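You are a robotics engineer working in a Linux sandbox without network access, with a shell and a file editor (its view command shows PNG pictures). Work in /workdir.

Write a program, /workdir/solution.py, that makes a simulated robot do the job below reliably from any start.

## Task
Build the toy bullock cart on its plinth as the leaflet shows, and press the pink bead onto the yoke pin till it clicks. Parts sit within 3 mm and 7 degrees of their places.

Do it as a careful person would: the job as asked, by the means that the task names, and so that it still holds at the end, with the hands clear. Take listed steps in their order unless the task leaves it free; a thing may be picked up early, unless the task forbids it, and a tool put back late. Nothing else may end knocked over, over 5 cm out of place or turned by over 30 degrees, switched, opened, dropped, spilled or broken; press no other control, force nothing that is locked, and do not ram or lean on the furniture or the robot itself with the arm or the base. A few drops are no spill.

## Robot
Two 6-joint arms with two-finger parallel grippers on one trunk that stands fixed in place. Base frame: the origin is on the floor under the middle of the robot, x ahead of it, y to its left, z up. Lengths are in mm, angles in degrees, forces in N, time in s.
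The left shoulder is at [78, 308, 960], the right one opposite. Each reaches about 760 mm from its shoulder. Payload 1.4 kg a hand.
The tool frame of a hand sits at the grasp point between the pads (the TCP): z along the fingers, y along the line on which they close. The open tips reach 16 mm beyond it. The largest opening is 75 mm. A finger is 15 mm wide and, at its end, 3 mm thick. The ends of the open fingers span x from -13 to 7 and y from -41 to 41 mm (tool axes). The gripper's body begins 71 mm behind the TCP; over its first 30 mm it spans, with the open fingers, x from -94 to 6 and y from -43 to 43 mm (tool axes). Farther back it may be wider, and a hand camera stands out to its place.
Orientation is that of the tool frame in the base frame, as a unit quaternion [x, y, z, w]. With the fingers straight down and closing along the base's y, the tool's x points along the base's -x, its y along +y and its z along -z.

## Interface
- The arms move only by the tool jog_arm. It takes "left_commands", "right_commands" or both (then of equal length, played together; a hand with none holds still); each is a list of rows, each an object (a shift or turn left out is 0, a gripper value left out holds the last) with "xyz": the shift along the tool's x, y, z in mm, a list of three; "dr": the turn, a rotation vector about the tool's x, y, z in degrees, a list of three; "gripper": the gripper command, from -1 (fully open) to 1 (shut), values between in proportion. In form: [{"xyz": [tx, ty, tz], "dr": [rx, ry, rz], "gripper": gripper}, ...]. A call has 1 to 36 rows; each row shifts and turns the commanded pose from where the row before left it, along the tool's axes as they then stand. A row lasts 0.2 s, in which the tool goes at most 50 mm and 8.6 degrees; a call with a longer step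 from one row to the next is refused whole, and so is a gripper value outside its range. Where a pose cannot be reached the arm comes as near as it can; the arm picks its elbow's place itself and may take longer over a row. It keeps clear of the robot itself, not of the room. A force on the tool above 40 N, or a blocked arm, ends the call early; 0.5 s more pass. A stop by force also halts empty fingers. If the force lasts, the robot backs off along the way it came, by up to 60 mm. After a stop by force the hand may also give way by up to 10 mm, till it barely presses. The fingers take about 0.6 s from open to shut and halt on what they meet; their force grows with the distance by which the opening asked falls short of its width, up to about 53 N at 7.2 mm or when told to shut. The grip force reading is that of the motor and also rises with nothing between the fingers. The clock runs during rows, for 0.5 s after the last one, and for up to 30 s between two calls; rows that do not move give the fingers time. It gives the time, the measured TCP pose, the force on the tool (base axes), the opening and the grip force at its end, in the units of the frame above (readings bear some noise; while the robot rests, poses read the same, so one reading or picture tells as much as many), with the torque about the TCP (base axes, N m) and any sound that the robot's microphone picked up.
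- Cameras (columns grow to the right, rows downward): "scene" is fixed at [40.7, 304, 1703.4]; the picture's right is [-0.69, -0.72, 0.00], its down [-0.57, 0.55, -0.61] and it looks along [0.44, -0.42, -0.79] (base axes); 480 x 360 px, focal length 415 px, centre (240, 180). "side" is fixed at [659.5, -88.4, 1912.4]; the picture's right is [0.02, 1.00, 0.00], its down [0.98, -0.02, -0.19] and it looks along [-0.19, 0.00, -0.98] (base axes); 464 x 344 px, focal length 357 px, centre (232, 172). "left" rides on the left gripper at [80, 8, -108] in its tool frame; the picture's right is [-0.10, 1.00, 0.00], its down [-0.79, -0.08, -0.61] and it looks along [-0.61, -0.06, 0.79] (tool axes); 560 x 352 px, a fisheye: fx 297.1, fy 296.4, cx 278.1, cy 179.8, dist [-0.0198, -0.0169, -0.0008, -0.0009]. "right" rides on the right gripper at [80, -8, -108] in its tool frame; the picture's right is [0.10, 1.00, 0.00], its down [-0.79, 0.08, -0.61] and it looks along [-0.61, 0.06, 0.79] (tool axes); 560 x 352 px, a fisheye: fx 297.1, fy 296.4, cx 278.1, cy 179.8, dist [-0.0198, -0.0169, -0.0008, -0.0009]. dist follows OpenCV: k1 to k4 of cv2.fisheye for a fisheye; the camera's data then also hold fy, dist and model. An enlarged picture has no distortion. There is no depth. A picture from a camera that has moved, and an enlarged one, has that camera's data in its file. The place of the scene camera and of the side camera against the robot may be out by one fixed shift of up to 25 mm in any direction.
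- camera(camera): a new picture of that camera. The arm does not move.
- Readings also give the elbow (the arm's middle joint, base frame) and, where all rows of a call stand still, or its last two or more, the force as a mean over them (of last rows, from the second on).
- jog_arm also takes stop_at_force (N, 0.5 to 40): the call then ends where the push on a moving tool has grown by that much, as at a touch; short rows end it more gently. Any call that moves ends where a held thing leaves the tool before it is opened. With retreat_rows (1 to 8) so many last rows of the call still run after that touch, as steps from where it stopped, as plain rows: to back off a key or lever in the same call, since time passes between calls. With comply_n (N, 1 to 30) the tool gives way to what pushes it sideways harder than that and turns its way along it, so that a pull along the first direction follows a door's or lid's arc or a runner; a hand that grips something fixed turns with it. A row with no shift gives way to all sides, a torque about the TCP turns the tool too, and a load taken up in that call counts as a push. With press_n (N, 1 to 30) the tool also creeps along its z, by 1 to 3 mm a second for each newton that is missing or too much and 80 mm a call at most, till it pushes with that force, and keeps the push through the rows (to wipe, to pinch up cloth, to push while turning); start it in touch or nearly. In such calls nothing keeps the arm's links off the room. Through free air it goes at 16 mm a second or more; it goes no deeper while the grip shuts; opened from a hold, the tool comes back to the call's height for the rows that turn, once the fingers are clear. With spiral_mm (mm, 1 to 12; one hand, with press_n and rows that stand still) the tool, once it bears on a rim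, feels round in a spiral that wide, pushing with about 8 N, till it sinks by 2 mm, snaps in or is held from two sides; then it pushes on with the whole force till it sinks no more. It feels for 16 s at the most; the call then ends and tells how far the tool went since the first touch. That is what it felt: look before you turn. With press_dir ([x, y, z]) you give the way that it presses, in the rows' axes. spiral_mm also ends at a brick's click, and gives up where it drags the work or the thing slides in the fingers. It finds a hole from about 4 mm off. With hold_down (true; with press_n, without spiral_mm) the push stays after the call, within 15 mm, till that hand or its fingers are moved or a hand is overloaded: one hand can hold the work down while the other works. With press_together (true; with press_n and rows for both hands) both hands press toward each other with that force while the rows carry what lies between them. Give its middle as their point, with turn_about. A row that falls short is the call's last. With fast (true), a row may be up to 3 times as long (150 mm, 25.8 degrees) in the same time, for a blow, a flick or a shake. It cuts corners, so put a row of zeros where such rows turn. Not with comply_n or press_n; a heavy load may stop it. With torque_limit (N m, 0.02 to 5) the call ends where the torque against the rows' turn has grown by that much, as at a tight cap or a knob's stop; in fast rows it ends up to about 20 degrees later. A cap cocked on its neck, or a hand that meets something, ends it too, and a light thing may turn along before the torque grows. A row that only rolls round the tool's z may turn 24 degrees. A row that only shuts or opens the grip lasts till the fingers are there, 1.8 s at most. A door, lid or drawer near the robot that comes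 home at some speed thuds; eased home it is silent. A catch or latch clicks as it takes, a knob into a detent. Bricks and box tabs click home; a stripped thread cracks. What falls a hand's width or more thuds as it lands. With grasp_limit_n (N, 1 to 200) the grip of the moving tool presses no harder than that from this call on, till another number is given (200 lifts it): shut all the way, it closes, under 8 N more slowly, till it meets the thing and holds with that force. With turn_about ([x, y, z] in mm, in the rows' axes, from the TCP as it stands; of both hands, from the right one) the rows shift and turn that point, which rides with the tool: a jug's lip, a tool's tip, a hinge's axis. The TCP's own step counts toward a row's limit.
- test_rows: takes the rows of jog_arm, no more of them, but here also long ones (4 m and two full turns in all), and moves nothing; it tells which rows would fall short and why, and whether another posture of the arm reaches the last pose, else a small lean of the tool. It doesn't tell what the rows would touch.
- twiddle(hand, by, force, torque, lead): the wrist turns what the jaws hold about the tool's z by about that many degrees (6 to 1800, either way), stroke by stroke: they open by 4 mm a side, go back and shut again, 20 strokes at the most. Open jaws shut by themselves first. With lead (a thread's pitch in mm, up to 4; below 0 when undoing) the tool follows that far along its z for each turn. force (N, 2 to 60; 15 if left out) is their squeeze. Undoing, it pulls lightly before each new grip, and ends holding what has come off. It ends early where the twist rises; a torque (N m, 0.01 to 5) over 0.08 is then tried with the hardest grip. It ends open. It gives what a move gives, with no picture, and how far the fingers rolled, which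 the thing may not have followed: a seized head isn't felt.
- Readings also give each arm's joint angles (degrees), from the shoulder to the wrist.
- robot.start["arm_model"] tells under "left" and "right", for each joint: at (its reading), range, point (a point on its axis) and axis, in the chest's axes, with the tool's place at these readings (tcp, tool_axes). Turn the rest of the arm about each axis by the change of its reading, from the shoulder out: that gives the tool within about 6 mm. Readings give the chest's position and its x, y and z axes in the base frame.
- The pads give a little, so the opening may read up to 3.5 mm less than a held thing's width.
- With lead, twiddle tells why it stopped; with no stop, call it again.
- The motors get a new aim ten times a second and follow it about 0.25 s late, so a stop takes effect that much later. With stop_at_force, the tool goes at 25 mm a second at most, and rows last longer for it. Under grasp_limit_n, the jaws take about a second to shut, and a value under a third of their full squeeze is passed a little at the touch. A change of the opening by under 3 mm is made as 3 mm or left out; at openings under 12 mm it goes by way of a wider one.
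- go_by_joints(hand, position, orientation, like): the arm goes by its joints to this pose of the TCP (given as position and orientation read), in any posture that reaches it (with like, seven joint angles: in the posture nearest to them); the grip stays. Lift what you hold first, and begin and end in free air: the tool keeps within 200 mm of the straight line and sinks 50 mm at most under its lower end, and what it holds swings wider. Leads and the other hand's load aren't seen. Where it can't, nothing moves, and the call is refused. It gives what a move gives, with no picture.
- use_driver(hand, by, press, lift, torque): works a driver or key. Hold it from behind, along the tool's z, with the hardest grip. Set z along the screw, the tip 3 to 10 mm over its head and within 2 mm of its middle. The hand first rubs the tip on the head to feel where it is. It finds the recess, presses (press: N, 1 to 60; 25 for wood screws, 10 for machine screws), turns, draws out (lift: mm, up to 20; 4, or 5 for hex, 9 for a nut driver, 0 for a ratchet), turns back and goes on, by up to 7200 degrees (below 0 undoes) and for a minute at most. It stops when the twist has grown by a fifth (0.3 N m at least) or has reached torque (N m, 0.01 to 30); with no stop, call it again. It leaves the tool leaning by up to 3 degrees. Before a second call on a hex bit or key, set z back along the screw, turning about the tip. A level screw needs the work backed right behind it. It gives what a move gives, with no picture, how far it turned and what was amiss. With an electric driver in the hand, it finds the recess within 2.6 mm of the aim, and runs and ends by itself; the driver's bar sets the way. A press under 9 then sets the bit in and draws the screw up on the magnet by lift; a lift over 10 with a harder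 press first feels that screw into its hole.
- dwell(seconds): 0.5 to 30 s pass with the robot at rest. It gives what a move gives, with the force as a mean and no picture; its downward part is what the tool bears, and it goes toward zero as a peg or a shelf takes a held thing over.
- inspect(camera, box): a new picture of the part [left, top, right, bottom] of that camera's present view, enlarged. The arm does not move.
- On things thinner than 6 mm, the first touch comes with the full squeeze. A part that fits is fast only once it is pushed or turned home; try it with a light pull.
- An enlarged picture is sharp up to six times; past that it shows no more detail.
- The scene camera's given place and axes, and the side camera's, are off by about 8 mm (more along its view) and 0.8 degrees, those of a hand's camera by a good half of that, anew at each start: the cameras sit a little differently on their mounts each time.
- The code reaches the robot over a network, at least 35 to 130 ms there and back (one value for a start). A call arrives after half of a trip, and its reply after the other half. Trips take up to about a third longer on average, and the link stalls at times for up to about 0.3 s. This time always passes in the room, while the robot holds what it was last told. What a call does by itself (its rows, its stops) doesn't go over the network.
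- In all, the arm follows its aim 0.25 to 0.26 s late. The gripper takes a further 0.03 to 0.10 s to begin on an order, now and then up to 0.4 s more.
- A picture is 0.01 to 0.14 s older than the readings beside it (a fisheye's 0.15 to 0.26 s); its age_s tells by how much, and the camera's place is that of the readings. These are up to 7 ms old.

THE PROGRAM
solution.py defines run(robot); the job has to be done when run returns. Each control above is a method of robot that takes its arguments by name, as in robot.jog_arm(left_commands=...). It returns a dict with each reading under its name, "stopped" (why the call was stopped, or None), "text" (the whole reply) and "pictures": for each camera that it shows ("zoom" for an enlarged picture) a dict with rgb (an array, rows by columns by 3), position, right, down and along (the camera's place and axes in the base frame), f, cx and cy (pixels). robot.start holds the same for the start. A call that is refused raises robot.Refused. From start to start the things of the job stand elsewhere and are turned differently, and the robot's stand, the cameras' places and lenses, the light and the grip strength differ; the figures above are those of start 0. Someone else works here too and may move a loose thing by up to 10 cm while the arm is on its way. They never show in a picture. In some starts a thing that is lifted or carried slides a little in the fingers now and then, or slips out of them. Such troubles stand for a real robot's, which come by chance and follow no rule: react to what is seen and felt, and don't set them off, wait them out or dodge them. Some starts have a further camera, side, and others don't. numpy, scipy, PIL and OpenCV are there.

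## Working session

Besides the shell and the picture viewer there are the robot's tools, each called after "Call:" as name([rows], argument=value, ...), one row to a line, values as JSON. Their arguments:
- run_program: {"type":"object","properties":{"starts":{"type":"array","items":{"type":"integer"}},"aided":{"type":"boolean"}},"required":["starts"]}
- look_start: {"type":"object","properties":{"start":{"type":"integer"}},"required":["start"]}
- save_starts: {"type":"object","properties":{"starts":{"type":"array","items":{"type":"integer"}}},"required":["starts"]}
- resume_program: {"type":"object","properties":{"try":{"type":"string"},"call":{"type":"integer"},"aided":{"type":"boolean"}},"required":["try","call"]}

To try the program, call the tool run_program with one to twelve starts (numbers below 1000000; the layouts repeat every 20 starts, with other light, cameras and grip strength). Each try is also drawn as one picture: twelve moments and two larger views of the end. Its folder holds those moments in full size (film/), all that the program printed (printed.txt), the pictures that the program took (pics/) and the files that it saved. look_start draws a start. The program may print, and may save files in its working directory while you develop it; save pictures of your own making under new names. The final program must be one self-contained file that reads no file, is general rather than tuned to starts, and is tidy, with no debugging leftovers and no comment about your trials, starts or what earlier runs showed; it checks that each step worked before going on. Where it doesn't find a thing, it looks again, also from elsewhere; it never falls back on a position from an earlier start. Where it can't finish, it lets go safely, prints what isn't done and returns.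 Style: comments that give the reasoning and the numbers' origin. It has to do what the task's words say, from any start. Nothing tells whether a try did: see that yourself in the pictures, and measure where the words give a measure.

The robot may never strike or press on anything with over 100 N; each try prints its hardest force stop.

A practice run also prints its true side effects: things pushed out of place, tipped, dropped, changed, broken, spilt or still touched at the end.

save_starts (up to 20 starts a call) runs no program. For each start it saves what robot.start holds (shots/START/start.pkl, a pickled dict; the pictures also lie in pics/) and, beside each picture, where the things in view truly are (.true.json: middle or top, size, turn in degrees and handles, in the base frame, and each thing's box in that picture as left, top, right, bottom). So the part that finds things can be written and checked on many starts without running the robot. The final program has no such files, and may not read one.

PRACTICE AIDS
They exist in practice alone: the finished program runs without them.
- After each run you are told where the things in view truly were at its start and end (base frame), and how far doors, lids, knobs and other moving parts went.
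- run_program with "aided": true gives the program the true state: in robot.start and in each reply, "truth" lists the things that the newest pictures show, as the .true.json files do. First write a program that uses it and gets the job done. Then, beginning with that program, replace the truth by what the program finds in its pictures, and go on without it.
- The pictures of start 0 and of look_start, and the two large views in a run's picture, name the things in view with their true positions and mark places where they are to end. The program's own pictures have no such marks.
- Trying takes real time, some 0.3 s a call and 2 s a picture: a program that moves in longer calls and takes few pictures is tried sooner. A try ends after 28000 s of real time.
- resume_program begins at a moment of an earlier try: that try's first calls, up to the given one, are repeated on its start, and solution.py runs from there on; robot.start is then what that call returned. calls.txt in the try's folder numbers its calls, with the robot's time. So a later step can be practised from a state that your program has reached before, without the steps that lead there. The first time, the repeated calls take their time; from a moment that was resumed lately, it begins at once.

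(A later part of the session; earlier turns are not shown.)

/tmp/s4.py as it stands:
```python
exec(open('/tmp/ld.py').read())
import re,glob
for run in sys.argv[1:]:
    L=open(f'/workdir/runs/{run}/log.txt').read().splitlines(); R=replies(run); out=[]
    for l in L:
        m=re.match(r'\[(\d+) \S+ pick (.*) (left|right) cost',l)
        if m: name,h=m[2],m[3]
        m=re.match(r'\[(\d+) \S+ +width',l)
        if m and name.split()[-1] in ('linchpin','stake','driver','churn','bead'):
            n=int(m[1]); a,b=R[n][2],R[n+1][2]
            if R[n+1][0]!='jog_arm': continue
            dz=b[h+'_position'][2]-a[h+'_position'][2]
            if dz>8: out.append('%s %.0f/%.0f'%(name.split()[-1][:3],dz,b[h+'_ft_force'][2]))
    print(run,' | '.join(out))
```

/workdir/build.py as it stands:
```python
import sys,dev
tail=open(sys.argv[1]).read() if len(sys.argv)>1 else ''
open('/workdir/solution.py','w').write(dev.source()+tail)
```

```bash
cd /workdir && cat src/f_arm.py; cat /tmp/ld.py; cat x4.py; cat hook.py
```

```text
# ---------------------------------------------------------------- the arms
# Joints: heading, shoulder, elbow, wrist pitch, wrist yaw, roll. The lengths are those of the robot's arm model.

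UPPER_ARM, FOREARM, WRIST, TOOL = (0, 0, 264), (-60, 0, 245), (0, 0, 74), (44, 0, 166.3)
JOINT_AXES, LINKS = (Z, Y, Y, Y, -X, Z), ((20, 0, 0), UPPER_ARM, FOREARM, WRIST, (0, 0, 0), TOOL)
# The stops, less a margin. With the elbow straighter than this the hand sways for seconds, unseen by the readings.
LOWEST, HIGHEST = np.array([-120, -60, 36, -85, -80, -115]) * DEG, np.array([120, 110, 165, 85, 80, 115]) * DEG
# Friction makes a joint stop this far short of its command after a sudden step, and after a steady move (measured).
BAND, LAG = np.array([[0.26, 1.2, 0.8, 0.7, 0.6, 0.5], [0.27, 1.2, 0.95, 1.1, 0.62, 0.55]]) * DEG
SCATTER = np.array([0.3, 0.25, 0.2, 0.18, 0.12, 0.1]) * DEG         # of a small turn; the first joint also has play
TICK = 0.1 * DEG        # joints are read in such steps
STIFFNESS = np.array([80, 80, 80, 10, 10, 10]) * 1000.0     # N mm a radian; from how joints lag under a known push
HELD_UP = np.array([2.5, 4.5, 4.5, 4.5, 4, 4]) * DEG        # twice the most that a joint falls short in free air
OPEN = 75
GENTLY = 0.1        # of the full speed: 24 mm a second, at which a touch on the table stays far under 40 N


def link_poses(side, joints):
    """The frames at the shoulder, elbow, wrist pitch, wrist centre (twice) and TCP."""
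    pose, poses = shift(60, 300 * side, 960), []
    for axis, link, angle in zip(JOINT_AXES, LINKS, np.moveaxis(joints, -1, 0)):
        pose = pose @ turn(axis, angle) @ shift(link)
        poses.append(pose)
    return poses


def joints_for(side, poses):
    """The joint angles that give these TCP poses, with the elbow up; NaN beyond the arm's reach."""
    x, y, z = np.moveaxis(poses[..., :3, :3], (-1, -2), (0, 1))
    wrist = TOOL[0] * -x + TOOL[2] * -z + np.moveaxis(poses[..., :3, 3] - (60, 300 * side, 960), -1, 0)
    heading = np.arctan2(wrist[1], wrist[0])
    cos, sin = np.cos(heading), np.sin(heading)
    pitch = np.arctan2(cos * z[0] + sin * z[1], z[2]) % (2 * np.pi)
    yaw = np.arcsin(np.clip(cos * z[1] - sin * z[0], -1, 1))
    roll = np.arctan2(cos * x[1] - sin * x[0], cos * y[1] - sin * y[0])
    out = np.hypot(wrist[0], wrist[1]) - LINKS[0][0] - WRIST[2] * np.sin(pitch)
    up, upper, fore = wrist[2] - WRIST[2] * np.cos(pitch), UPPER_ARM[2], np.linalg.norm(FOREARM)
    bend = (out ** 2 + up ** 2 - upper ** 2 - fore ** 2) / (2 * upper * fore)
    bend = np.arccos(np.where(abs(bend) < 1, bend, np.nan))
    shoulder = np.arctan2(out, up) - np.arctan2(fore * np.sin(bend), upper + fore * np.cos(bend))
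    elbow = bend - np.arctan2(FOREARM[0], FOREARM[2])
    return np.stack([heading, shoulder, elbow, pitch - shoulder - elbow, yaw, roll], -1)


def camera_pose(data):
    axes = np.c_[data['right'], data['down'], data['along']]
    return frame(Rotation.from_matrix(axes).as_matrix(), data['position'])


class Camera(Node):
    """A camera; its given place is off by a little that stays the same throughout."""

    def __init__(self, world, robot, name, hand=None):
        super().__init__(world, name)
        self.robot, self.hand, self.lens = robot, hand, robot.start['pictures'][name]
        self.mount = camera_pose(self.lens) if hand is None else inverse(hand.reading) @ camera_pose(self.lens)
        self.put(hand, self.mount, *((0.8, 16) if hand is None else (0.5, 3.5)))

    def box(self, points):
        """The corners of the part of the camera's view that holds these points, as far as they are in it."""
        lens, size = self.lens, np.array(self.lens['rgb'].shape[1::-1])
        seen = carry(inverse(self.pose()), points)
        off_axis = np.minimum(angle_between(seen, Z), 80 * DEG)[:, None]
        pixels = (lens['cx'], lens['cy']) + lens['f'] * unit(seen[:, :2]) * (off_axis if 'dist' in lens else np.tan(off_axis))
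        low, high = np.clip(pixels.min(0), 0, size), np.clip(pixels.max(0), 0, size)
        half = np.maximum((high - low) / 2, size / 12)          # it is sharp up to six times
        middle = np.clip((low + high) / 2, half, size - half)
        return np.array([middle - half, middle + half]).astype(int)

    def zoom(self, points):
        return Picture(self.robot.inspect(camera=self.name, box=self.box(points).ravel().tolist())['pictures']['zoom'], self)

    def preview(self, points):
        """The view that a hand's enlarged picture of these points would have."""
        lens, size = self.lens, np.full(2, self.lens['rgb'].shape[1])
        corners = np.array(list(itertools.product(*(self.box(points) - (lens['cx'], lens['cy'])).T))) / lens['f']
        corners = unit(corners) * np.tan(np.minimum(np.linalg.norm(corners, axis=1, keepdims=True), 1.1))
        focal = size[0] / np.ptp(corners, axis=0).max()
        return View(self, focal, (size - focal * (corners.min(0) + corners.max(0))) / 2, size)


class Hand(Node):
    """An arm. Its node is the true tool frame: the reading, turned and shifted about the TCP (in base axes) by an
    error of which one part lasts and one part wanders as the arm moves."""

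    LASTING, WANDERING = np.repeat([3.5 * DEG, 6], 3), np.repeat([1.1 * DEG, 3.5], 3)
    SETTLE = 2      # rows of rest after a move; before that the hand still swings and pictures lag

    def __init__(self, world, robot, name):
        super().__init__(world, name, size=12)
        self.robot, self.side, self.held = robot, 1 if name == 'left' else -1, None
        self.errors, self.reading = np.zeros(12), None
        self.shunned = []       # postures that the arm has failed to get to
        world.spread[self.slots, self.slots] = np.diag(np.r_[self.LASTING, self.WANDERING] ** 2)
        self.fingers = [Node(world, 'finger', finger_shape(side), 0) for side in (1, -1)]
        palm = Node(world, 'palm', palm_shape(), 0)
        self.limbs = [Node(world, 'limb', Shape([rod('unknown', -np.array(link), (0, 0, 0), 50)], 30, 30), 0) for link in LINKS[1:4]]
        for node in self.fingers + [palm]:
            node.parent = self
        self.body = self.fingers + [palm] + self.limbs
        world.scenery += self.body
        world.hands.append(self)
        self.take_in(robot.start)
        self.camera = Camera(world, robot, name, self)
        self.band, self.lag = BAND.copy(), LAG.copy()
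        self.lose_aim()

    def motion(self):
        motion = np.zeros((6, len(self.belief.spread)))
        motion[:, self.slots] = np.tile(adjoint(shift(self.local[:3, 3])), 2)
        return motion

    def correct(self, step):
        self.errors = self.errors + step
        self.local = self.true_pose(self.reading)

    def true_pose(self, reading, sign=1):
        """The true pose at a reading, or with sign -1 the reading at a true pose."""
        error = sign * (self.errors[:6] + self.errors[6:])
        return frame(turn(error[:3])[:3, :3] @ reading[..., :3, :3], reading[..., :3, 3] + error[3:])

    def joints_for(self, poses):
        return joints_for(self.side, self.true_pose(poses, -1))

    def strain(self, joints):
        """The cost of a posture: 0 well within the joints' ranges, rising toward their ends, infinite beyond."""
        room = np.minimum(joints - LOWEST, HIGHEST - joints) / DEG
        cost = np.sum(np.clip(1 - room / (10, 10, 34, 12, 20, 14), 0, 1) ** 2, -1)
        for other in self.shunned:
            cost = cost + 1.5 * np.exp(-np.sum((joints - other) ** 2, -1) / (30 * DEG) ** 2)
        return np.where(np.all(room > 0, -1), 4 * cost, np.inf)

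    def wander(self, travel):
        """The wandering error is renewed over some 200 mm of travel."""
        keep, slots, spread = np.exp(-travel / 200), slice(self.slots.start + 6, self.slots.stop), self.belief.spread
        spread[slots] *= keep
        spread[:, slots] *= keep
        spread[slots, slots] += np.diag(self.WANDERING ** 2 * (1 - keep ** 2))
        self.errors = self.errors * np.repeat([1, keep], 6)

    def stand(self, joints, width):
        """Sets the arm's frames to a posture, a real or an imagined one."""
        poses = link_poses(self.side, joints)
        if self.reading is not None:
            step = inverse(self.reading) @ poses[-1]
            self.wander(np.linalg.norm(step[:3, 3]) + 200 * np.linalg.norm(rotvec(step)))
        self.joints, self.width, self.reading, self.local = joints, width, poses[-1], self.true_pose(poses[-1])
        for finger, side in zip(self.fingers, (1, -1)):
            finger.local = shift(0, side * width / 2, 0)
        for limb, pose in zip(self.limbs, poses[1:]):
            limb.local = pose

    def take_in(self, reply):
        """Takes the pose from the joints' readings; the reading of the pose itself has more noise."""
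        heading, shoulder, _, elbow, pitch, yaw, roll = np.array(reply[self.name + '_joint angles']) * DEG
        self.stand(np.array([-self.side * heading, shoulder, elbow, pitch, self.side * (yaw - 90 * DEG), -self.side * roll]),
                   reply[self.name + '_grip_width'])
        self.load = -reply[self.name + '_ft_force'][2]

    def lose_aim(self):
        """The aim is the posture to which the motors pull. It can't be read, only reckoned from the rows sent (which
        add up to aim + bias) and from where the joints stop. Once the robot has set it by itself, that starts anew."""
        self.aim, self.bias, self.aim_known = self.joints.copy(), np.zeros(6), np.zeros(6, bool)

    def rows(self, aims, paces):
        """Rows that take the aim through these postures, straight in the joints and at such shares of the full speed."""
        joints, self.aim = [self.aim + self.bias], aims[-1]
        for aim, pace in zip(np.add(aims, self.bias), np.broadcast_to(paces, len(aims))):
            for count in itertools.count(1):
                poses = link_poses(self.side, np.linspace(joints[-1], aim, count + 1))[-1]
                moves = inverse(poses[:-1]) @ poses[1:]
                size = max(np.linalg.norm(moves[:, :3, 3], axis=1).max() / 48, np.linalg.norm(rotvec(moves), axis=1).max() / (8.4 * DEG))
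                if size < pace:
                    break
            joints += list(np.linspace(joints[-1], aim, count + 1)[1:])
        poses = link_poses(self.side, np.array(joints))[-1]
        moves = inverse(poses[:-1]) @ poses[1:]
        return [{'xyz': xyz, 'dr': dr} for xyz, dr in zip(moves[:, :3, 3].tolist(), (rotvec(moves) / DEG).tolist())]

    def send(self, rows):
        """Plays rows."""
        for first in range(0, len(rows), 36):
            try:
                reply = self.robot.jog_arm(**{self.name + '_commands': rows[first:first + 36]})
            except self.robot.Refused as refusal:
                self.lose_aim()
                raise Trouble(f'a move was refused: {refusal}')
            if self.held is not None and any(sound in str(reply.get('heard')) for sound in ('snap', 'click')):
                self.held.must_click = False
            stopped = reply['stopped'] or next((key for key in reply if 'out of reach' in key), None)
            if stopped and self.held is not None:
                reply = self.robot.dwell(seconds=0.6)       # if the part is gone, the fingers show it by then
            for hand in self.belief.hands:      # an arm at rest creeps, too
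                hand.take_in(reply)
            if stopped:
                self.lose_aim()
            for hand in self.belief.hands:
                hand.check_hold()
            if stopped:
                raise Trouble(f'a move of the {self.name} arm ended early: {stopped}')

    def check_hold(self):
        """Fingers that lose a part shut all the way."""
        if self.held is not None and self.width < 0.5:
            part, self.held = self.held, None
            part.hand_over(None)
            part.local, part.checked = self.belief.settle(part.shape, part.local), False
            raise Trouble(f'the {part.name} slipped out of the {self.name} hand')

    def relax(self, *rows):
        """Takes the aim back to the joints, so that the arm no longer pushes; then plays these rows."""
        self.send(self.rows([self.joints], 1) + list(rows))

    def go(self, path, pace=1.0, opening=None, free=True):
        """Goes through these postures. Each joint's aim leads by what friction takes in its direction, and by nothing
        where it is to stand; at a slow pace that lead is taken up first, so that the joints start together.
        A free move is one that should touch nothing."""
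        aims, last, far = [self.aim], self.joints, np.sum(abs(np.diff([self.joints, *path], axis=0))) > 15 * DEG
        paces = []
        for joints, speed in zip(path, np.broadcast_to(pace, len(path))):
            change = joints - last
            ways = np.sign(change) * (abs(change) > TICK)
            if speed < 1 and np.any(abs(last + 0.9 * ways * self.band - aims[-1]) > 0.6 * self.band):
                aims.append(last + 0.9 * ways * self.band)
                paces.append(max(speed, 0.4))
            aims.append(joints + ways * self.lag)
            paces.append(speed)
            last = joints
        rows = self.rows(aims[1:], paces) + [{} for _ in range(self.SETTLE if far else 1)]
        if opening is not None:
            rows[0]['gripper'] = 1 - 2 * opening / OPEN
        self.send(rows)
        if free and (self.held is None or not self.held.large):       # under the plinth's weight the arm sags
            if self.aim_known.all() and np.any(abs(last - self.joints) > HELD_UP):
                log('      held up', ((last - self.joints) / DEG).round(1))
                self.relax()
                self.lose_aim()
                raise Trouble(f'something holds the {self.name} arm up')
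            known = self.aim_known
            self.learn_friction(self.lag, LAG, ways * (abs(change) > 3 * TICK), last - self.joints, 0.25)
            # A bias that outlasts long moves is a fault in the sum of the rows.
            self.bias = self.bias * np.where(known, 0.7 if far else 1, 0.1)

    def learn_friction(self, band, usual, ways, miss, gain, drifted=False):
        """A joint that falls short has its aim elsewhere than reckoned, or a wider band; one that drifts unasked,
        the former. The bias is bounded, since it may just as well be a touch that holds the joint back."""
        most = np.where(self.aim_known, 2, 6) * DEG
        bias = np.clip(self.bias + ((ways != 0) | drifted) * np.where(self.aim_known, gain, 0.8) * miss, -most, most)
        band[:] = np.clip(band + 0.3 * gain * self.aim_known * ways * miss, 0.7 * usual, 1.4 * usual)
        self.aim, self.bias, self.aim_known = self.aim + self.bias - bias, bias, self.aim_known | (ways != 0)

    def nudge(self, change):
        """Turns some joints a little while friction holds the rest. From rest a joint jumps by half a degree at least,
        so smaller turns are made by a pulse of one row: the drive passes on 0.6 of that, and the joint makes 0.7 of
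< truncated lines 257-277 >
...n(rotvec(inverse(start) @ end), shares))
        # Planning keeps a margin that may be used up here.
        if not np.all((path > LOWEST - np.array([3, 3, 10, 3, 6, 3]) * DEG) & (path < HIGHEST + 3 * DEG)):
            raise Trouble(f'the {self.name} arm does not reach')
        return list(path)

    def slide(self, *poses, pace=0.6, **options):
        """Goes to true poses in straight lines, all at one pace or each at its own."""
        lines = list(map(self.line, (self.pose(), *poses), poses))
        self.go(sum(lines, []), np.repeat(np.broadcast_to(pace, len(poses)), [len(line) for line in lines]), **options)

    def withdraw(self, move, pace=0.4):
        """Gets away from a touch by that shift or, where the arm can't do so, by rising from the shoulder."""
        try:
            path = self.line(self.pose(), shift(move) @ self.pose())
        except Trouble:
            path = [self.joints - np.eye(6)[1] * np.linalg.norm(move) / 450]
        self.go(path, pace, free=False)

    def rates(self, points):
        """How points that ride on the tool move as each joint turns (joints, points, 3)."""
        places = carry(self.true_pose(link_poses(self.side, self.joints + 1e-4 * np.eye(7, 6))[-1]), points)
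        return (places[:6] - places[6]) / 1e-4

    def leader(self, points, way):
        """The joint that moves these points most nearly along that line, and by how much for each radian."""
        rates = self.rates(points).mean(1)
        joint = np.argmax(abs(unit(rates[:5]) @ way))
        return joint, rates[joint] @ way

    def fewest_turns(self, points, miss, tolerance, way=None):
        """The change of joints that makes up for the miss of these points best, counting the scatter and the tilt that
        each joint brings. If a way is given, the joint that leads along it is free, and only the miss across it counts."""
        rates, free = self.rates(points), [] if way is None else [self.leader(points, way)[0]]
        if way is not None:     # it matters less that the points arrive together
            rates, miss = (v - 0.6 * ((v - v.mean(-2, keepdims=True)) @ way)[..., None] * way for v in (rates, miss))
        options = []
        for count in range(4):
            for joints in itertools.combinations([joint for joint in range(6) if joint not in free], count):
                joints, change = list(joints), np.zeros(6)
                change[joints + free] = np.linalg.lstsq(rates[joints + free].reshape(-1, miss.size).T, miss.ravel(), 1e-6)[0]
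                left = np.linalg.norm(miss - np.tensordot(change, rates, 1), axis=1).max()
                if count == 0 and left < tolerance:
                    return change, True
                tilt = np.linalg.norm([change[0], change[1:4].sum(), change[4], 0.4 * change[5]]) / DEG
                scatter = ((SCATTER ** 2 + (0.15 * change) ** 2) * dot(rates, rates).mean(1) + 0.02) @ (abs(change) > TICK / 2)
                options.append((left ** 2 + 0.15 * (scatter + tilt ** 2), left, change))
        _, left, change = min(options[1:], key=lambda option: option[0])
        return (change, False) if left < options[0][1] - 0.25 else (options[0][2], True)

    def trim(self, points, targets, way=None, gap=0, tolerance=1.8):
        """Brings points that ride on the tool to their targets, step by step and with as few joints as will do,
        while friction holds the others. With a way (outward), they stop about that gap short of the targets, where
        one joint alone can take them on: its path is then free of scatter. Returns how far they were moved: infinite
        after a touch, and 100 more if they did not come to rest in line."""
        start, misses = carry(self.pose(), points), [np.inf] * 2
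        for _ in range(6 if way is None else 9):
            miss = targets - carry(self.pose(), points)
            misses.append(np.linalg.norm(miss, axis=1).max())
            if way is None and misses[-1] > max(3, 0.7 * misses[-3]):       # two steps have brought it no nearer
                return np.inf
            change, done = self.fewest_turns(points, miss, tolerance, way)
            if way is not None:
                joint, rate = self.leader(points, way)
                change[joint] += gap / rate
                change[joint] *= not -gap < change[joint] * rate < 0.55 * gap
                done = done and change[joint] == 0
            log('      trim', (targets - carry(self.pose(), points)).round(1).tolist(), (change / DEG).round(2), done)
            if done:
                break
            if not self.nudge(change * (abs(change) > 0.3 * TICK)):
                return np.inf
        return np.linalg.norm(carry(self.pose(), points) - start, axis=1).max() + 100 * (way is not None and not done)

    def led_on(self, points, way, distance):
        """The posture in which the leading joint alone has moved these points that far along the way."""
        joint, rate = self.leader(points, way)
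        return self.joints + np.eye(6)[joint] * distance / rate

    def back_off(self, points, way, distance):
        """Takes these points off a touch by one joint, so that the others keep their aim. It may well stick at first."""
        goal = np.mean(carry(self.pose(), points) @ way) + distance
        for extra in (0, 4, 9):
            short = goal - np.mean(carry(self.pose(), points) @ way)
            if short > 0.35 * distance:
                self.go([self.led_on(points, way, short + extra)], 0.2, free=False)

    def stab(self, points, targets, way, depth):
        """Takes the points on by the leading joint alone, which may fall a degree short, till they are past the targets
        or held up. Only once they are in do the other joints join in, to take them straight on to that depth."""
        def gap():
            return np.mean((carry(self.pose(), points) - targets) @ way)

        past = 3.5
        for _ in range(3):
            before, goal = gap(), self.led_on(points, way, -gap() - past)
            self.go([goal], GENTLY, free=False)
            log('      led', round(before, 1), round(gap(), 1), 'joint', self.leader(points, way)[0] + 1)
            if gap() < -2 or before - 0.7 < gap() < 2:
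                break
            past += min(gap() + 3.5, 6)
        if 1.5 - depth < gap() < -2:
            end = shift(np.mean(targets - carry(self.pose(), points), 0) - depth * way) @ self.pose()
            lead = (goal - self.joints) * np.eye(6)[self.leader(points, way)[0]]
            self.go([joints + lead for joints in self.line(self.pose(), end)], GENTLY, free=False)

    def bear(self, point, loads):
        """Bears on what the hand touches with each load in turn: a force (N) at that point of the tool and a torque
        (N mm) about it, in base axes. The wrist is so soft that an aim which merely lay beyond the touch would bend it;
        instead each joint's aim leads by its share of the load."""
        tools = self.true_pose(link_poses(self.side, self.joints + 1e-4 * np.eye(7, 6))[-1]) @ shift(point)
        rates = np.c_[tools[:6, :3, 3] - tools[6, :3, 3], rotvec(tools[:6] @ inverse(tools[6]))] / 1e-4
        leads = np.asarray(loads) @ rates.T / STIFFNESS
        leads += self.band * np.clip(3 * leads / self.band, -1, 1)
        self.send(self.rows(list(self.joints + leads), 0.35) + [{}])

    def grip(self, opening):
        self.relax({'gripper': 1 - 2 * opening / OPEN}, {})
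import sys,os; sys.path.insert(0,'/workdir')
import dev,hook,pickle,numpy as np,time,cv2
ns=dev.load(); globals().update(ns)
np.set_printoptions(suppress=True,linewidth=200,precision=2,legacy='1.25')
class R:
    class Refused(Exception): pass
def ck(run,n): return hook.load(ns,R(),'/workdir/runs/%s/ck/%04d.pkl'%(run,n))
def replies(run):
    f=open('/workdir/runs/%s/replies.pkl'%run,'rb'); out=[]
    try:
        while True: out.append(pickle.load(f))
    except Exception: return out
def after(run,c,upto):
    rob=hook.Replay(run,upto)
    for _ in range(c): pickle.load(rob.f)
    rob.n=c; job=hook.load(ns,rob,'/workdir/runs/%s/ck/%04d.pkl'%(run,c)); ns['log']=ns['print']=lambda *w:None
    try: job.build()
    except hook.Stop as e: print('  end',e)
    return job
def nearest(job,hand,without=None,n=3,joints=None):
    room=Room(job.world,without); q=hand.joints if joints is None else joints
    c,r=job.balls(hand,q[None],hand.width); g=np.array([room.gaps(c[:,k:k+1],r[k:k+1])[0] for k in range(len(HAND_BALLS)+6)])
    for k in np.argsort(g)[:n]: print('   ball',HAND_BALLS[k].round() if k<len(HAND_BALLS) else 'arm%d'%(k-len(HAND_BALLS)),'at',c[0,k].round(),'gap %.1f'%g[k])


def experiment(job):
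    import os, json, sys
    start = os.getcwd().split('start')[-1]
    plan = json.load(open('/workdir/plan.json'))
    plan = plan.get(start, plan.get('all', {}))
    if 'only' in plan:
        if not job.plinth_ready:
            try:
                job.place_plinth()
            except Trouble as trouble:
                log('TROUBLE', trouble); job.free_hands(False); job.place_plinth()
        steps = {name: stations for name, stations in leaflet_steps(job.world)}
        old = dict(job.steps)
        job.steps = [(name, old.get(name, steps[name])[:count]) for name, count in plan['only']]
    job.PATIENCE = plan.get('patience', 7)
    while True:
        try:
            job.build()
            return job.stand_clear()
        except Trouble:
            name = job.next_step()[0]
            log('TROUBLE', 'giving up on', name)
            if name in ('plinth', 'bed', 'check') or not plan.get('skip'):
                raise
            job.hands[0].robot.limit = 4400
            job.steps = [step for step in job.steps if step[0] != name]
            job.free_hands(True)


def run(robot):
    import sys; sys.path.insert(0,'/workdir'); import hook
    hook.main(globals(),robot)
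"""dev hook: appended to the built solution; records replies, draws pictures, logs"""
import sys,os,time,pickle,numpy as np,cv2
sys.path.insert(0,'/workdir')
import dev
LOG=[]
class Stop(BaseException): pass
class Rec:
    def __init__(s,robot): s.robot=robot; s.start=robot.start; s.Refused=robot.Refused; s.n=0; s.t=0; s.t0=time.time(); s.limit=9000; s.f=open('replies.pkl','wb'); pickle.dump(('start',{},robot.start),s.f)
    def __getattr__(s,name):
        def call(**k):
            if time.time()-s.t0>s.limit: raise Stop('time')
            r=getattr(s.robot,name)(**k); s.n+=1; s.t=r.get('t',s.t); pickle.dump((name,k,r),s.f); s.f.flush(); s.last=r; return r
        return call
class Replay:
    class Refused(Exception): pass
    def __init__(s,run,upto=10**9): s.f=open('/workdir/runs/%s/replies.pkl'%run,'rb'); s.start=pickle.load(s.f)[2]; s.n=0; s.t=0; s.upto=upto
    def __getattr__(s,name):
        def call(**k):
            if s.n>=s.upto: raise Stop
            n,k0,r=pickle.load(s.f); s.n+=1; s.t=r.get('t',s.t); s.last=r
            if n!=name: raise Stop('diverged at %d: %s vs %s'%(s.n,n,name))
            return r
        return call
def install(ns,robot,draw='o'):
    t0=time.time(); np.set_printoptions(suppress=True,linewidth=200,legacy='1.25')
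    LOG[:]=[open('log.txt','w')]
    def log(*w):
        print('[%d %.0f/%.0f]'%(robot.n,robot.t,time.time()-t0),*w,flush=True,file=LOG[0])
        if w and w[0]=='TROUBLE': print(robot.n,*w[1:])
    ns['log']=log; ns['print']=lambda *w:None
    if draw: os.makedirs(draw,exist_ok=True)
    look=ns['Robot'].read
    def look2(self,picture,*focus):
        p=look(self,picture,*focus); camera=p.camera
        if draw:
            p.raw=robot.last['pictures']['zoom']['rgb']
            im=dev.overlay(self.world,p,scale=1.5,flip=camera.hand is not None,edges=getattr(p,'edges',[]))
            cv2.imwrite('%s/%04d.jpg'%(draw,robot.n),im[...,::-1],[1,88])
        log('    look',camera.name,'j%d'%p.jolt,' '.join('%s %.2f'%(t.name.split()[-1][:5],v) for t,v in p.support.items() if t in focus or v<.45 and t.name!='finger'))
        return p
    ns['Robot'].read=look2
    find=ns['World'].find
    def find2(self,thing,odds,allowed,*a):
        del ns['DEBUG'][:]; r=find(self,thing,odds,allowed,*a); b=sorted(ns['DEBUG'],key=lambda d:-d[3])[:2]
        log('    find',thing.name,r,(thing.middle().round(),thing.pose()[:3,2].round(2)) if r else '',['%.0f %.2f %.0f'%d[1:4] for d in b]); return r
    ns['World'].find=find2
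    return log


import io,types,traceback,json,glob
def dump(ns,job,path):
    class P(pickle.Pickler):
        def persistent_id(s,o):
            if isinstance(o,(Rec,Replay)): return ('robot',)
            if isinstance(o,type) and ns.get(o.__name__) is o and o.__module__==ns['Job'].__module__: return ('class',o.__name__)
            for k,v in named.items():
                if o is v: return ('obj',k)
        def reducer_override(s,o):
            if type(o).__module__==ns['Job'].__module__ and ns.get(type(o).__name__) is type(o):
                return (blank,(type(o),),o.__dict__)
            return NotImplemented
    w=job.world; named={}
    for k,v in w.kinds.items(): named['k'+k]=v; named['s'+k]=v.shape
    ids={id(v):k for k,v in named.items()}
    def pid(s,o):
        if isinstance(o,(Rec,Replay)): return ('robot',)
        if isinstance(o,type) and ns.get(o.__name__) is o and o.__module__==ns['Job'].__module__: return ('class',o.__name__)
        if id(o) in ids: return ('obj',ids[id(o)])
    P.persistent_id=pid
    P(open(path,'wb')).dump(job)
def blank(c): return object.__new__(c)
def load(ns,robot,path):
    kinds=ns['make_kinds']()
    class U(pickle.Unpickler):
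        def persistent_load(s,p):
            if p[0]=='robot': return robot
            if p[0]=='class': return ns[p[1]]
            return kinds[p[1][1:]] if p[1][0]=='k' else kinds[p[1][1:]].shape
    return U(open(path,'rb')).load()
def main(ns,robot,draw='o'):
    robot=Rec(robot); log=install(ns,robot,draw); os.makedirs('ck',exist_ok=True); job=None
    t=robot.start.get('t',0)
    if t>0:   # resumed: take the checkpoint with this robot time
        for f in sorted(glob.glob('/workdir/runs/*/ck/*.json'),reverse=True):
            c=json.load(open(f))
            if c['start']==os.getcwd().split('start')[-1] and abs(c['t']-t)<1.5:
                job=load(ns,robot,f[:-5]+'.pkl'); robot.n=c['n']; robot.t=t; log('resumed',f,[(h.joints*57.3).round(1) for h in job.hands]); [h.take_in(robot.start) for h in job.hands]; log([(h.joints*57.3).round(1) for h in job.hands]); break
        else: print('no checkpoint for t',t); return
    def checkpoint(job):
        dump(ns,job,'ck/%04d.pkl'%robot.n); json.dump(dict(t=robot.t,n=robot.n,start=os.getcwd().split('start')[-1]),open('ck/%04d.json'%robot.n,'w')); log('CHECKPOINT',robot.n,len(job.fitted))
    ns['checkpoint']=checkpoint
    job=job or ns['Job'](robot)
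    try: ns.get('experiment',ns['Job'].build)(job); end='DONE'
    except (Exception,Stop) as e: traceback.print_exc(file=LOG[0]); end='FAILED %r'%e
    log(end); print(end,'fitted',len(job.fitted),'calls',robot.n,'t %.0f'%robot.t)
```

```bash
cd /workdir && cp -r src src_039 && echo '{"all":{"patience":7,"skip":1,"only":[["bullock",2],["bed",1],["wheel",2],["linchpin",2]]}}' > plan.json && python build.py x4.py && grep -n "CHECKPOINT\|TROUBLE" runs/035_start81/log.txt | head -40
```

```text
1:[0 0/0] CHECKPOINT 0 0
56:[49 136/241] CHECKPOINT 49 0
101:[79 188/334] CHECKPOINT 79 1
170:[134 282/469] CHECKPOINT 134 2
216:[171 339/531] CHECKPOINT 171 3
293:[223 423/632] CHECKPOINT 223 4
364:[270 498/732] CHECKPOINT 270 5
378:[282 518/747] TROUBLE the linchpin slipped out of the left hand
380:[286 525/755] CHECKPOINT 286 5
393:[298 544/772] TROUBLE the linchpin slipped out of the left hand
397:[304 554/783] CHECKPOINT 304 5
409:[316 578/803] TROUBLE the linchpin slipped out of the left hand
411:[320 584/809] CHECKPOINT 320 5
466:[360 646/879] TROUBLE the linchpin does not sit right
468:[365 661/889] CHECKPOINT 365 5
471:[367 668/896] CHECKPOINT 367 6
483:[379 696/919] TROUBLE the linchpin slipped out of the left hand
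485:[383 703/926] CHECKPOINT 383 6
497:[395 729/948] TROUBLE the linchpin slipped out of the left hand
499:[399 737/957] CHECKPOINT 399 6
507:[407 763/982] TROUBLE the linchpin is not between the fingers
509:[411 779/994] CHECKPOINT 411 6
527:[425 803/1017] TROUBLE the linchpin slipped out of the left hand
529:[427 807/1022] CHECKPOINT 427 6
540:[437 828/1041] TROUBLE the linchpin slipped out of the left hand
541:[437 828/1041] TROUBLE giving up on linchpin
542:[437 828/1042] CHECKPOINT 437 6
595:[482 913/1128] CHECKPOINT 482 7
657:[533 1007/1224] CHECKPOINT 533 8
703:[566 1074/1304] CHECKPOINT 566 9
748:[597 1121/1361] CHECKPOINT 597 10
787:[626 1180/1430] CHECKPOINT 626 11
823:[651 1224/1510] CHECKPOINT 651 12
860:[677 1264/1596] CHECKPOINT 677 13
902:[709 1323/1713] CHECKPOINT 709 14
962:[751 1392/1885] CHECKPOINT 751 15
1027:[799 1517/2158] CHECKPOINT 799 16
1084:[832 1579/2302] CHECKPOINT 832 17
1161:[897 1696/2549] CHECKPOINT 897 18
```

```bash
cd /workdir && awk -F'[][ ]' '$2>=270 && $2<=440' runs/035_start81/log.txt | grep -v "trim\| led " | cut -c1-220 | head -150; python /tmp/s4.py 035_start81 | tail -30
```

```text
[270 498/732]     look right j0 bed 0.67 wheel 0.74
[270 498/732]    miss [[-0.42, 0.37, 0.75]] was [[-0.3, -0.0, 0.8]] [ 0.1 -0.1 -0.7] sd [0.85 1.67 0.41]
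[270 498/732] CHECKPOINT 270 5
[270 498/733]    tightness [0.3]
[270 498/733] pick linchpin left cost 2.6 direct w 11.8 at [454. 196. 779.] z [-0.04  0.01 -1.  ] grasp [ 1. -0. 20.] q [-16.  49.  80.  50.   2.  -7.]
[270 498/733]    opening 11.999999999999996 [ 0.07 -0.25 -0.33 -0.4 ]
[272 504/736]     look left j0 linch 0.81
[274 506/738]     look left j0 linch 0.81
[277 510/741]     look left j0 linch 0.80
[278 511/742]   grasp error [-0.7  0.3  0.2] [0.8 0.1 1.3]
[279 513/742]   width 11.2
[282 518/747] TROUBLE the linchpin slipped out of the left hand
[286 525/755]     look right j0 bed 0.73 wheel 0.76 wheel 0.76 plint 0.63 bullo 0.78 bullo 0.78
[286 525/755] CHECKPOINT 286 5
[288 528/759]     look left j0 
[288 528/760]     find linchpin True (array([442., 197., 760.]), array([-0.01,  0.  ,  1.  ])) ['335 0.79 63', '359 0.65 31']
[288 528/760]    tightness [0.7]
[288 528/760] pick linchpin left cost 5.7 direct w 11.8 at [444. 200. 778.] z [-0.22 -0.21 -0.95] grasp [ 3.  3. 22.] q [ -7.  56.  75.  61. -12. -45.]
[288 528/760]    opening 11.999999999999996 [0.37 0.29 0.22 0.15]
[290 532/763]     look left j0 linch 0.83
[292 534/766]     look left j0 linch 0.80
[294 538/767]   grasp error [-0.5 -0.2  0. ] [-1.  -1.6  1.6]
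[295 539/768]   width 10.2
[298 544/772] TROUBLE the linchpin slipped out of the left hand
[302 550/778]     look right j0 bed 0.72 wheel 0.76 wheel 0.76 plint 0.69 bullo 0.76 bullo 0.78
[302 550/778]    unsure bed 0.72 [[0.2, 0.1, -2.4], [0.2, 0.2, -2.2]] 0
[304 554/783]     look left j0 bed 0.72 plint 0.84
[304 554/783] CHECKPOINT 304 5
[306 558/787]     look left j0 
[306 558/788]     find linchpin True (array([432., 196., 760.]), array([ 0.01, -0.02,  1.  ])) ['373 0.81 79', '349 0.68 48']
[306 558/788]    tightness [1.0]
[306 558/788] pick linchpin left cost 7.6 direct w 11.8 at [431. 202. 777.] z [ 0.08 -0.47 -0.88] grasp [-3.  6. 21.] q [  1.  37. 120.  17. -28. -96.]
[306 558/789]    opening 11.999999999999996 [0.78 0.7  0.63 0.55]
[308 562/791]     look left j0 linch 0.83
[310 565/794]     look left j0 linch 0.84
[312 568/795]   grasp error [ 1.7 -2.2 -1.7] [ 1.2 -1.8  0.7]
[313 569/796]   width 10.2
[316 578/803] TROUBLE the linchpin slipped out of the left hand
[320 584/809]     look right j0 bed 0.73 wheel 0.76 wheel 0.76 plint 0.69 bullo 0.76 bullo 0.78
[320 584/809] CHECKPOINT 320 5
[320 584/810]    tightness [0.0]
[320 584/810] pick linchpin left cost 4.2 direct w 11.8 at [545. 121. 771.] z [-0.05 -0.32 -0.95] grasp [ 1.  3. 20.] q [-12.  61.  67.  47. -16. -95.]
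[320 584/810]    opening 11.999999999999996 [ 0.07 -0.48 -0.68 -0.76]
[322 587/813]     look left j0 linch 0.83
[324 590/815]     look left j0 linch 0.71
[326 593/816]   grasp error [ 1.4 -0.8  0.8] [ 0.  -0.8  1.6]
[327 594/817]   width 10.2
[328 596/819] fit linchpin at [474.  19. 802.] z [-0.14 -0.29 -0.95] q [-26.  55.  62.  61. -15. -90.]
[328 596/819]    rooms [ 8.  11.6 18.4 20. ] [0.5 0.6 0.9 1.3]
[331 603/826]     look left j0 bed 0.75 linch 0.75
[331 603/826]    miss [[4.03, -4.65, 55.98]] was [[4.6, -3.0, 59.8]] [-3.2  1.1 -0.5] sd [0.65 0.6  1.67]
[332 609/831]    views 37 [(8.8, [0.24, 0.89, -0.39]), (8.8, [0.46, 0.8, -0.39]), (8.9, [0.65, 0.65, -0.39])] took [ 0.24  0.89 -0.39]
[333 609/833]     look right j1 bed 0.59 linch 0.67
[333 609/833]    miss [[5.11, -4.65, 56.49]] was [[4.0, -4.7, 56.4]] [-2.4  1.2 -0.4] sd [1.45 0.6  0.54]
[337 615/839]     look left j0 bed 0.76 linch 0.64
[337 615/839]    miss [[-0.05, 1.85, 20.8]] was [[1.0, 1.6, 18.1]] [ 0.4  1.8 -0.2] sd [0.44 0.31 0.48]
[338 615/841]     look right j1 bed 0.56 linch 0.71
[338 615/841]    miss [[0.39, 1.35, 17.72]] was [[-0.0, 1.8, 20.8]] [1.1 4.7 0.1] sd [1.33 0.56 0.61]
[339 623/848]    views 40 [(9.4, [0.83, 0.0, -0.56]), (9.5, [0.8, 0.22, -0.56]), (9.9, [0.71, 0.0, -0.7])] took [ 0.83  0.   -0.56]
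[340 623/849]     look right j0 bed 0.59 plint 0.25 linch 0.73
[340 623/849]    miss [[-1.24, 1.8, 17.11]] was [[-0.2, 2.0, 18.2]] [2.4 7.8 0.2] sd [0.31 0.52 0.36]
[343 627/854]     look left j1 bed 0.73 linch 0.64
[343 627/854]    miss [[-1.93, 1.72, 23.41]] was [[0.4, 0.6, 18.2]] [ 4.1  2.6 -0. ] sd [0.7  0.78 1.14]
[344 627/856]     look right j1 bed 0.58 linch 0.82
[344 627/856]    miss [[1.09, -0.27, 19.81]] was [[-1.9, 1.7, 23.4]] [-2.1 -5.7 -0.4] sd [0.33 1.46 0.92]
[348 634/862]     look left j0 bed 0.73 linch 0.66
[348 634/862]    miss [[-1.07, 4.39, 19.5]] was [[0.5, 3.9, 21.5]] [ 0.8 -0.9 -0.8] sd [0.31 0.41 0.41]
[349 634/863]     look right j0 bed 0.58 linch 0.82
[349 634/863]    miss [[-0.85, 4.43, 19.79]] was [[-1.1, 4.4, 19.5]] [ 0.6 -1.9 -0.8] sd [0.24 0.43 0.27]
[354 642/869]    stabbed [[0.15, -1.07, -0.4]] lag [ 0.1  1.5 -0.1 -0.9 -0.   0.1]
[355 642/871]     look left j0 bed 0.68 linch 0.67
[355 642/871]    miss [[-0.09, 0.18, -0.26]] was [[0.2, -1.1, -0.4]] [ 1.2 -1.3 -0.7] sd [0.47 0.48 0.87]
[356 642/873]     look right j0 bed 0.65 linch 0.76
[356 642/873]    miss [[-0.2, 0.37, 0.24]] was [[-0.1, 0.2, -0.3]] [ 1.9 -2.  -0.6] sd [0.38 0.52 0.44]
[359 646/877]     look left j0 bed 0.74 linch 0.78
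[359 646/877]    miss [[0.15, 0.79, 0.57]] was [[-0.0, 0.0, 0.1]] [ 2.9 -2.1 -0.6] sd [4.54 5.47 1.84]
[360 646/879]     look right j1 bed 0.64 linch 0.78
[360 646/879]    miss [[0.68, 0.77, 0.11]] was [[0.1, 0.8, 0.6]] [ 3.9 -4.7 -0.6] sd [4.81 6.29 2.53]
[360 646/879] TROUBLE the linchpin does not sit right
[365 661/889]     look right j0 bed 0.72 wheel 0.75 wheel 0.73 plint 0.66 bullo 0.77 bullo 0.69
[365 661/889] CHECKPOINT 365 5
[367 668/896]     look left j0 
[367 668/896]     find linchpin True (array([475.,  19., 808.]), array([0.  , 0.07, 1.  ])) ['289 0.78 54', '272 0.78 53']
[367 668/896] CHECKPOINT 367 6
[369 673/900]     look left j0 
[369 673/901]     find linchpin True (array([427., 199., 760.]), array([ 0.01, -0.02,  1.  ])) ['367 0.80 76', '348 0.68 46']
[369 673/904]    tightness [0.4]
[369 673/904] pick linchpin left cost 9.3 direct w 11.8 at [427. 200. 779.] z [-0.02 -0.08 -1.  ] grasp [ 0.  1. 22.] q [ -9.  36. 109.  34.  -4. -87.]
[369 673/904]    opening 11.999999999999996 [ 0.06 -0.15 -0.23 -0.31]
[372 685/911]     look left j0 linch 0.84
[374 688/913]     look left j0 linch 0.78
[375 689/914]   grasp error [1.  0.7 0.9] [-0.  -0.   1.1]
[376 691/915]   width 10.5
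[379 696/919] TROUBLE the linchpin slipped out of the left hand
[383 703/926]     look left j0 bed 0.77 wheel 0.79 wheel 0.77 plint 0.81 bullo 0.79 bullo 0.76 linch 0.81
[383 703/926] CHECKPOINT 383 6
[385 708/931]     look left j0 
[385 708/931]     find linchpin True (array([420., 200., 759.]), array([ 0.01, -0.02,  1.  ])) ['363 0.82 85', '372 0.66 41']
[385 708/934]    tightness [0.5]
[385 708/934] pick linchpin left cost 12.2 direct w 11.8 at [420. 201. 778.] z [-0.02 -0.08 -1.  ] grasp [ 0.  1. 22.] q [ -9.  32. 115.  30.  -4. -91.]
[385 708/934]    opening 11.999999999999996 [ 0.06 -0.05 -0.12 -0.2 ]
[387 714/938]     look left j0 linch 0.80
[389 716/940]     look left j0 linch 0.79
[391 719/941]   grasp error [-0.1 -1.6 -2.7] [ 0.8 -0.6  0.4]
[392 721/942]   width 10.5
[395 729/948] TROUBLE the linchpin slipped out of the left hand
[399 737/957]     look left j0 bed 0.76 wheel 0.77 wheel 0.78 plint 0.78 bullo 0.79 bullo 0.78 linch 0.82
[399 737/957] CHECKPOINT 399 6
[401 742/961]     look left j0 
[401 742/962]     find linchpin True (array([414., 198., 759.]), array([ 0.02, -0.03,  1.  ])) ['340 0.82 77', '327 0.75 64']
[401 742/965]    tightness [1.7]
[401 742/965] pick linchpin right cost 11.2 direct w 11.8 at [409. 190. 775.] z [ 0.4   0.55 -0.74] grasp [-5. -8. 19.] q [54. 58. 73.  7.  1.  3.]
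[401 742/965]    opening 11.999999999999996 [1.52 1.47 1.43 1.38]
[405 760/979]     look right j0 linch 0.71
[407 763/982]     look right j0 linch 0.73
[407 763/982] TROUBLE the linchpin is not between the fingers
[411 779/994]     look left j0 bed 0.81 wheel 0.72 wheel 0.78 plint 0.83 bullo 0.79 bullo 0.78 linch 0.82
[411 779/994] CHECKPOINT 411 6
[413 784/998]     look left j0 
[413 784/999]     find linchpin True (array([416., 198., 760.]), array([ 0.01, -0.03,  1.  ])) ['378 0.83 85', '392 0.83 84']
[413 784/1002]    tightness [1.3]
[413 784/1002] pick linchpin left cost 11.4 direct w 11.8 at [413. 206. 775.] z [ 0.22 -0.61 -0.76] grasp [-2.  9. 19.] q [ -6.  26. 129.   5. -35.  61.]
[413 784/1002]    opening 11.999999999999996 [1.14 1.06 0.98 0.91]
[415 790/1006]     look left j0 linch 0.77
[417 792/1009]     look left j0 linch 0.77
[421 797/1012]     look left j0 linch 0.74
[421 797/1012]   grasp error [-0.5  0.4  0.5] [-0.9  0.2  0. ]
[422 799/1013]   width 10.2
[423 801/1015] fit linchpin at [357.   6. 802.] z [ 0.24 -0.64 -0.73] q [-41.  19. 126.  -3. -17.  25.]
[423 801/1015]    rooms [ 7.3 11.3 18.1 20. ] [0. 0. 0. 0.]
[425 803/1017] TROUBLE the linchpin slipped out of the left hand
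[427 807/1022]     look left j0 bed 0.74 wheel 0.76 wheel 0.77 plint 0.79 bullo 0.77 bullo 0.79 linch 0.79
[427 807/1022] CHECKPOINT 427 6
[429 811/1026]     look left j0 
[429 811/1027]     find linchpin True (array([403., 198., 760.]), array([0.01, 0.  , 1.  ])) ['290 0.83 70']
[429 811/1030]    tightness [0.6]
[429 811/1030] pick linchpin left cost 12.5 direct w 11.8 at [401. 195. 778.] z [ 0.17  0.25 -0.95] grasp [-2. -4. 22.] q [-35.  32. 121.  24.  20.  92.]
[429 811/1030]    opening 11.999999999999996 [ 0.22  0.14  0.07 -0.01]
[431 817/1033]     look left j0 linch 0.85
[433 819/1035]     look left j0 linch 0.83
[433 819/1035]   grasp error [-0.1  0.5  1.4] [ 0.5 -0.1 -0.2]
[434 821/1036]   width 10.5
[437 828/1041] TROUBLE the linchpin slipped out of the left hand
[437 828/1041] TROUBLE giving up on linchpin
[437 828/1042] CHECKPOINT 437 6
[437 828/1050]    tightness [0.2]
[437 828/1050] pick driver right cost 12.0 via w 21.7 at [ 371. -292.  763.] z [-0.01 -0.   -1.  ] grasp [12. -0. 31.] q [  2.  34. 113.  34.  -0.  -0.]
[437 828/1050]    opening 12.0 [-0.12 -0.5  -0.58 -0.66]
[439 841/1058]     look right j0 plint 0.07 drive 0.78
035_start81 lin 23/-7 | lin 23/-6 | lin 26/-7 | lin 28/-2 | lin 22/-8 | lin 23/-7 | lin 26/-7 | lin 22/-7 | dri 34/-2 | dri 30/-2 | chu 34/-3 | chu 31/-2 | sta 33/-2 | sta 29/-2 | sta 32/-2 | sta 31/-2 | sta 28/-2 | sta 31/-3 | bea 33/-4 | bea 32/-3
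```

Call:
resume_program(try="035_start81", call=270, aided=true)

```text
start 81: the program ran to its end; ended at 992 s after 283 calls; force stops 0; side effects: none; picture: runs/039_start81/film.png
truly, at the start (base frame, mm): cart plinth middle [547.0, -51.0, 777.0], turned -168.0 degrees; brass linchpin middle [442.0, 191.0, 761.0], turned -16.0 degrees; cart side rail middle [550.0, -269.0, 768.0], turned -85.0 degrees; cart wheel middle [492.0, 226.0, 785.0], turned -86.0 degrees; cart wheel middle [484.0, 351.0, 785.0], turned -86.0 degrees; brass linchpin middle [537.0, 113.0, 755.0], turned -44.0 degrees; cart side rail middle [595.0, -265.0, 768.0], turned -85.0 degrees; red cart stake middle [446.0, -286.0, 777.0], turned 95.0 degrees; wooden bullock middle [702.0, -401.0, 798.0], turned -39.0 degrees; yellow cart stake middle [442.0, -236.0, 777.0], turned 95.0 degrees; red cart stake middle [450.0, -336.0, 777.0], turned 95.0 degrees; red cart stake middle [491.0, -232.0, 777.0], turned 95.0 degrees; cart bed middle [603.0, 296.0, 782.0], turned -86.0 degrees; yellow cart stake middle [500.0, -331.0, 777.0], turned 95.0 degrees; red cart stake middle [496.0, -282.0, 777.0], turned 95.0 degrees; toy milk churn middle [349.0, -358.0, 752.0], turned 55.0 degrees
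truly, at the end (base frame, mm): cart plinth middle [415.0, -65.0, 777.0], turned -85.0 degrees; cart side rail middle [550.0, -269.0, 768.0], turned -85.0 degrees; cart wheel middle [449.0, 11.0, 799.0], turned 95.0 degrees; cart wheel middle [367.0, 3.0, 798.0], turned 95.0 degrees; brass linchpin middle [349.0, 1.0, 808.0], turned 69.0 degrees; cart side rail middle [595.0, -265.0, 768.0], turned -85.0 degrees; red cart stake middle [446.0, -286.0, 777.0], turned 95.0 degrees; wooden bullock middle [460.0, -140.0, 792.0], turned -85.0 degrees; yellow cart stake middle [442.0, -236.0, 777.0], turned 95.0 degrees; red cart stake middle [450.0, -336.0, 777.0], turned 95.0 degrees; red cart stake middle [491.0, -232.0, 777.0], turned 95.0 degrees; cart bed middle [413.0, -50.0, 812.0], turned -85.0 degrees; yellow cart stake middle [500.0, -331.0, 777.0], turned 95.0 degrees; red cart stake middle [496.0, -282.0, 777.0], turned 95.0 degrees; toy milk churn middle [349.0, -358.0, 752.0], turned 55.0 degrees; wooden bullock middle [385.0, -147.0, 792.0], turned -85.0 degrees
287 the linchpin slipped out of the left hand
327 the linchpin stuck in the tray
340 the linchpin slipped out of the left hand
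407 the linchpin stuck in the tray
431 the linchpin slipped out of the left hand
450 the linchpin slipped out of the left hand
461 the linchpin is not between the fingers
503 the linchpin stuck in the tray
548 the linchpin stuck in the tray
548 giving up on linchpin
DONE fitted 6 calls 553 t 992
```

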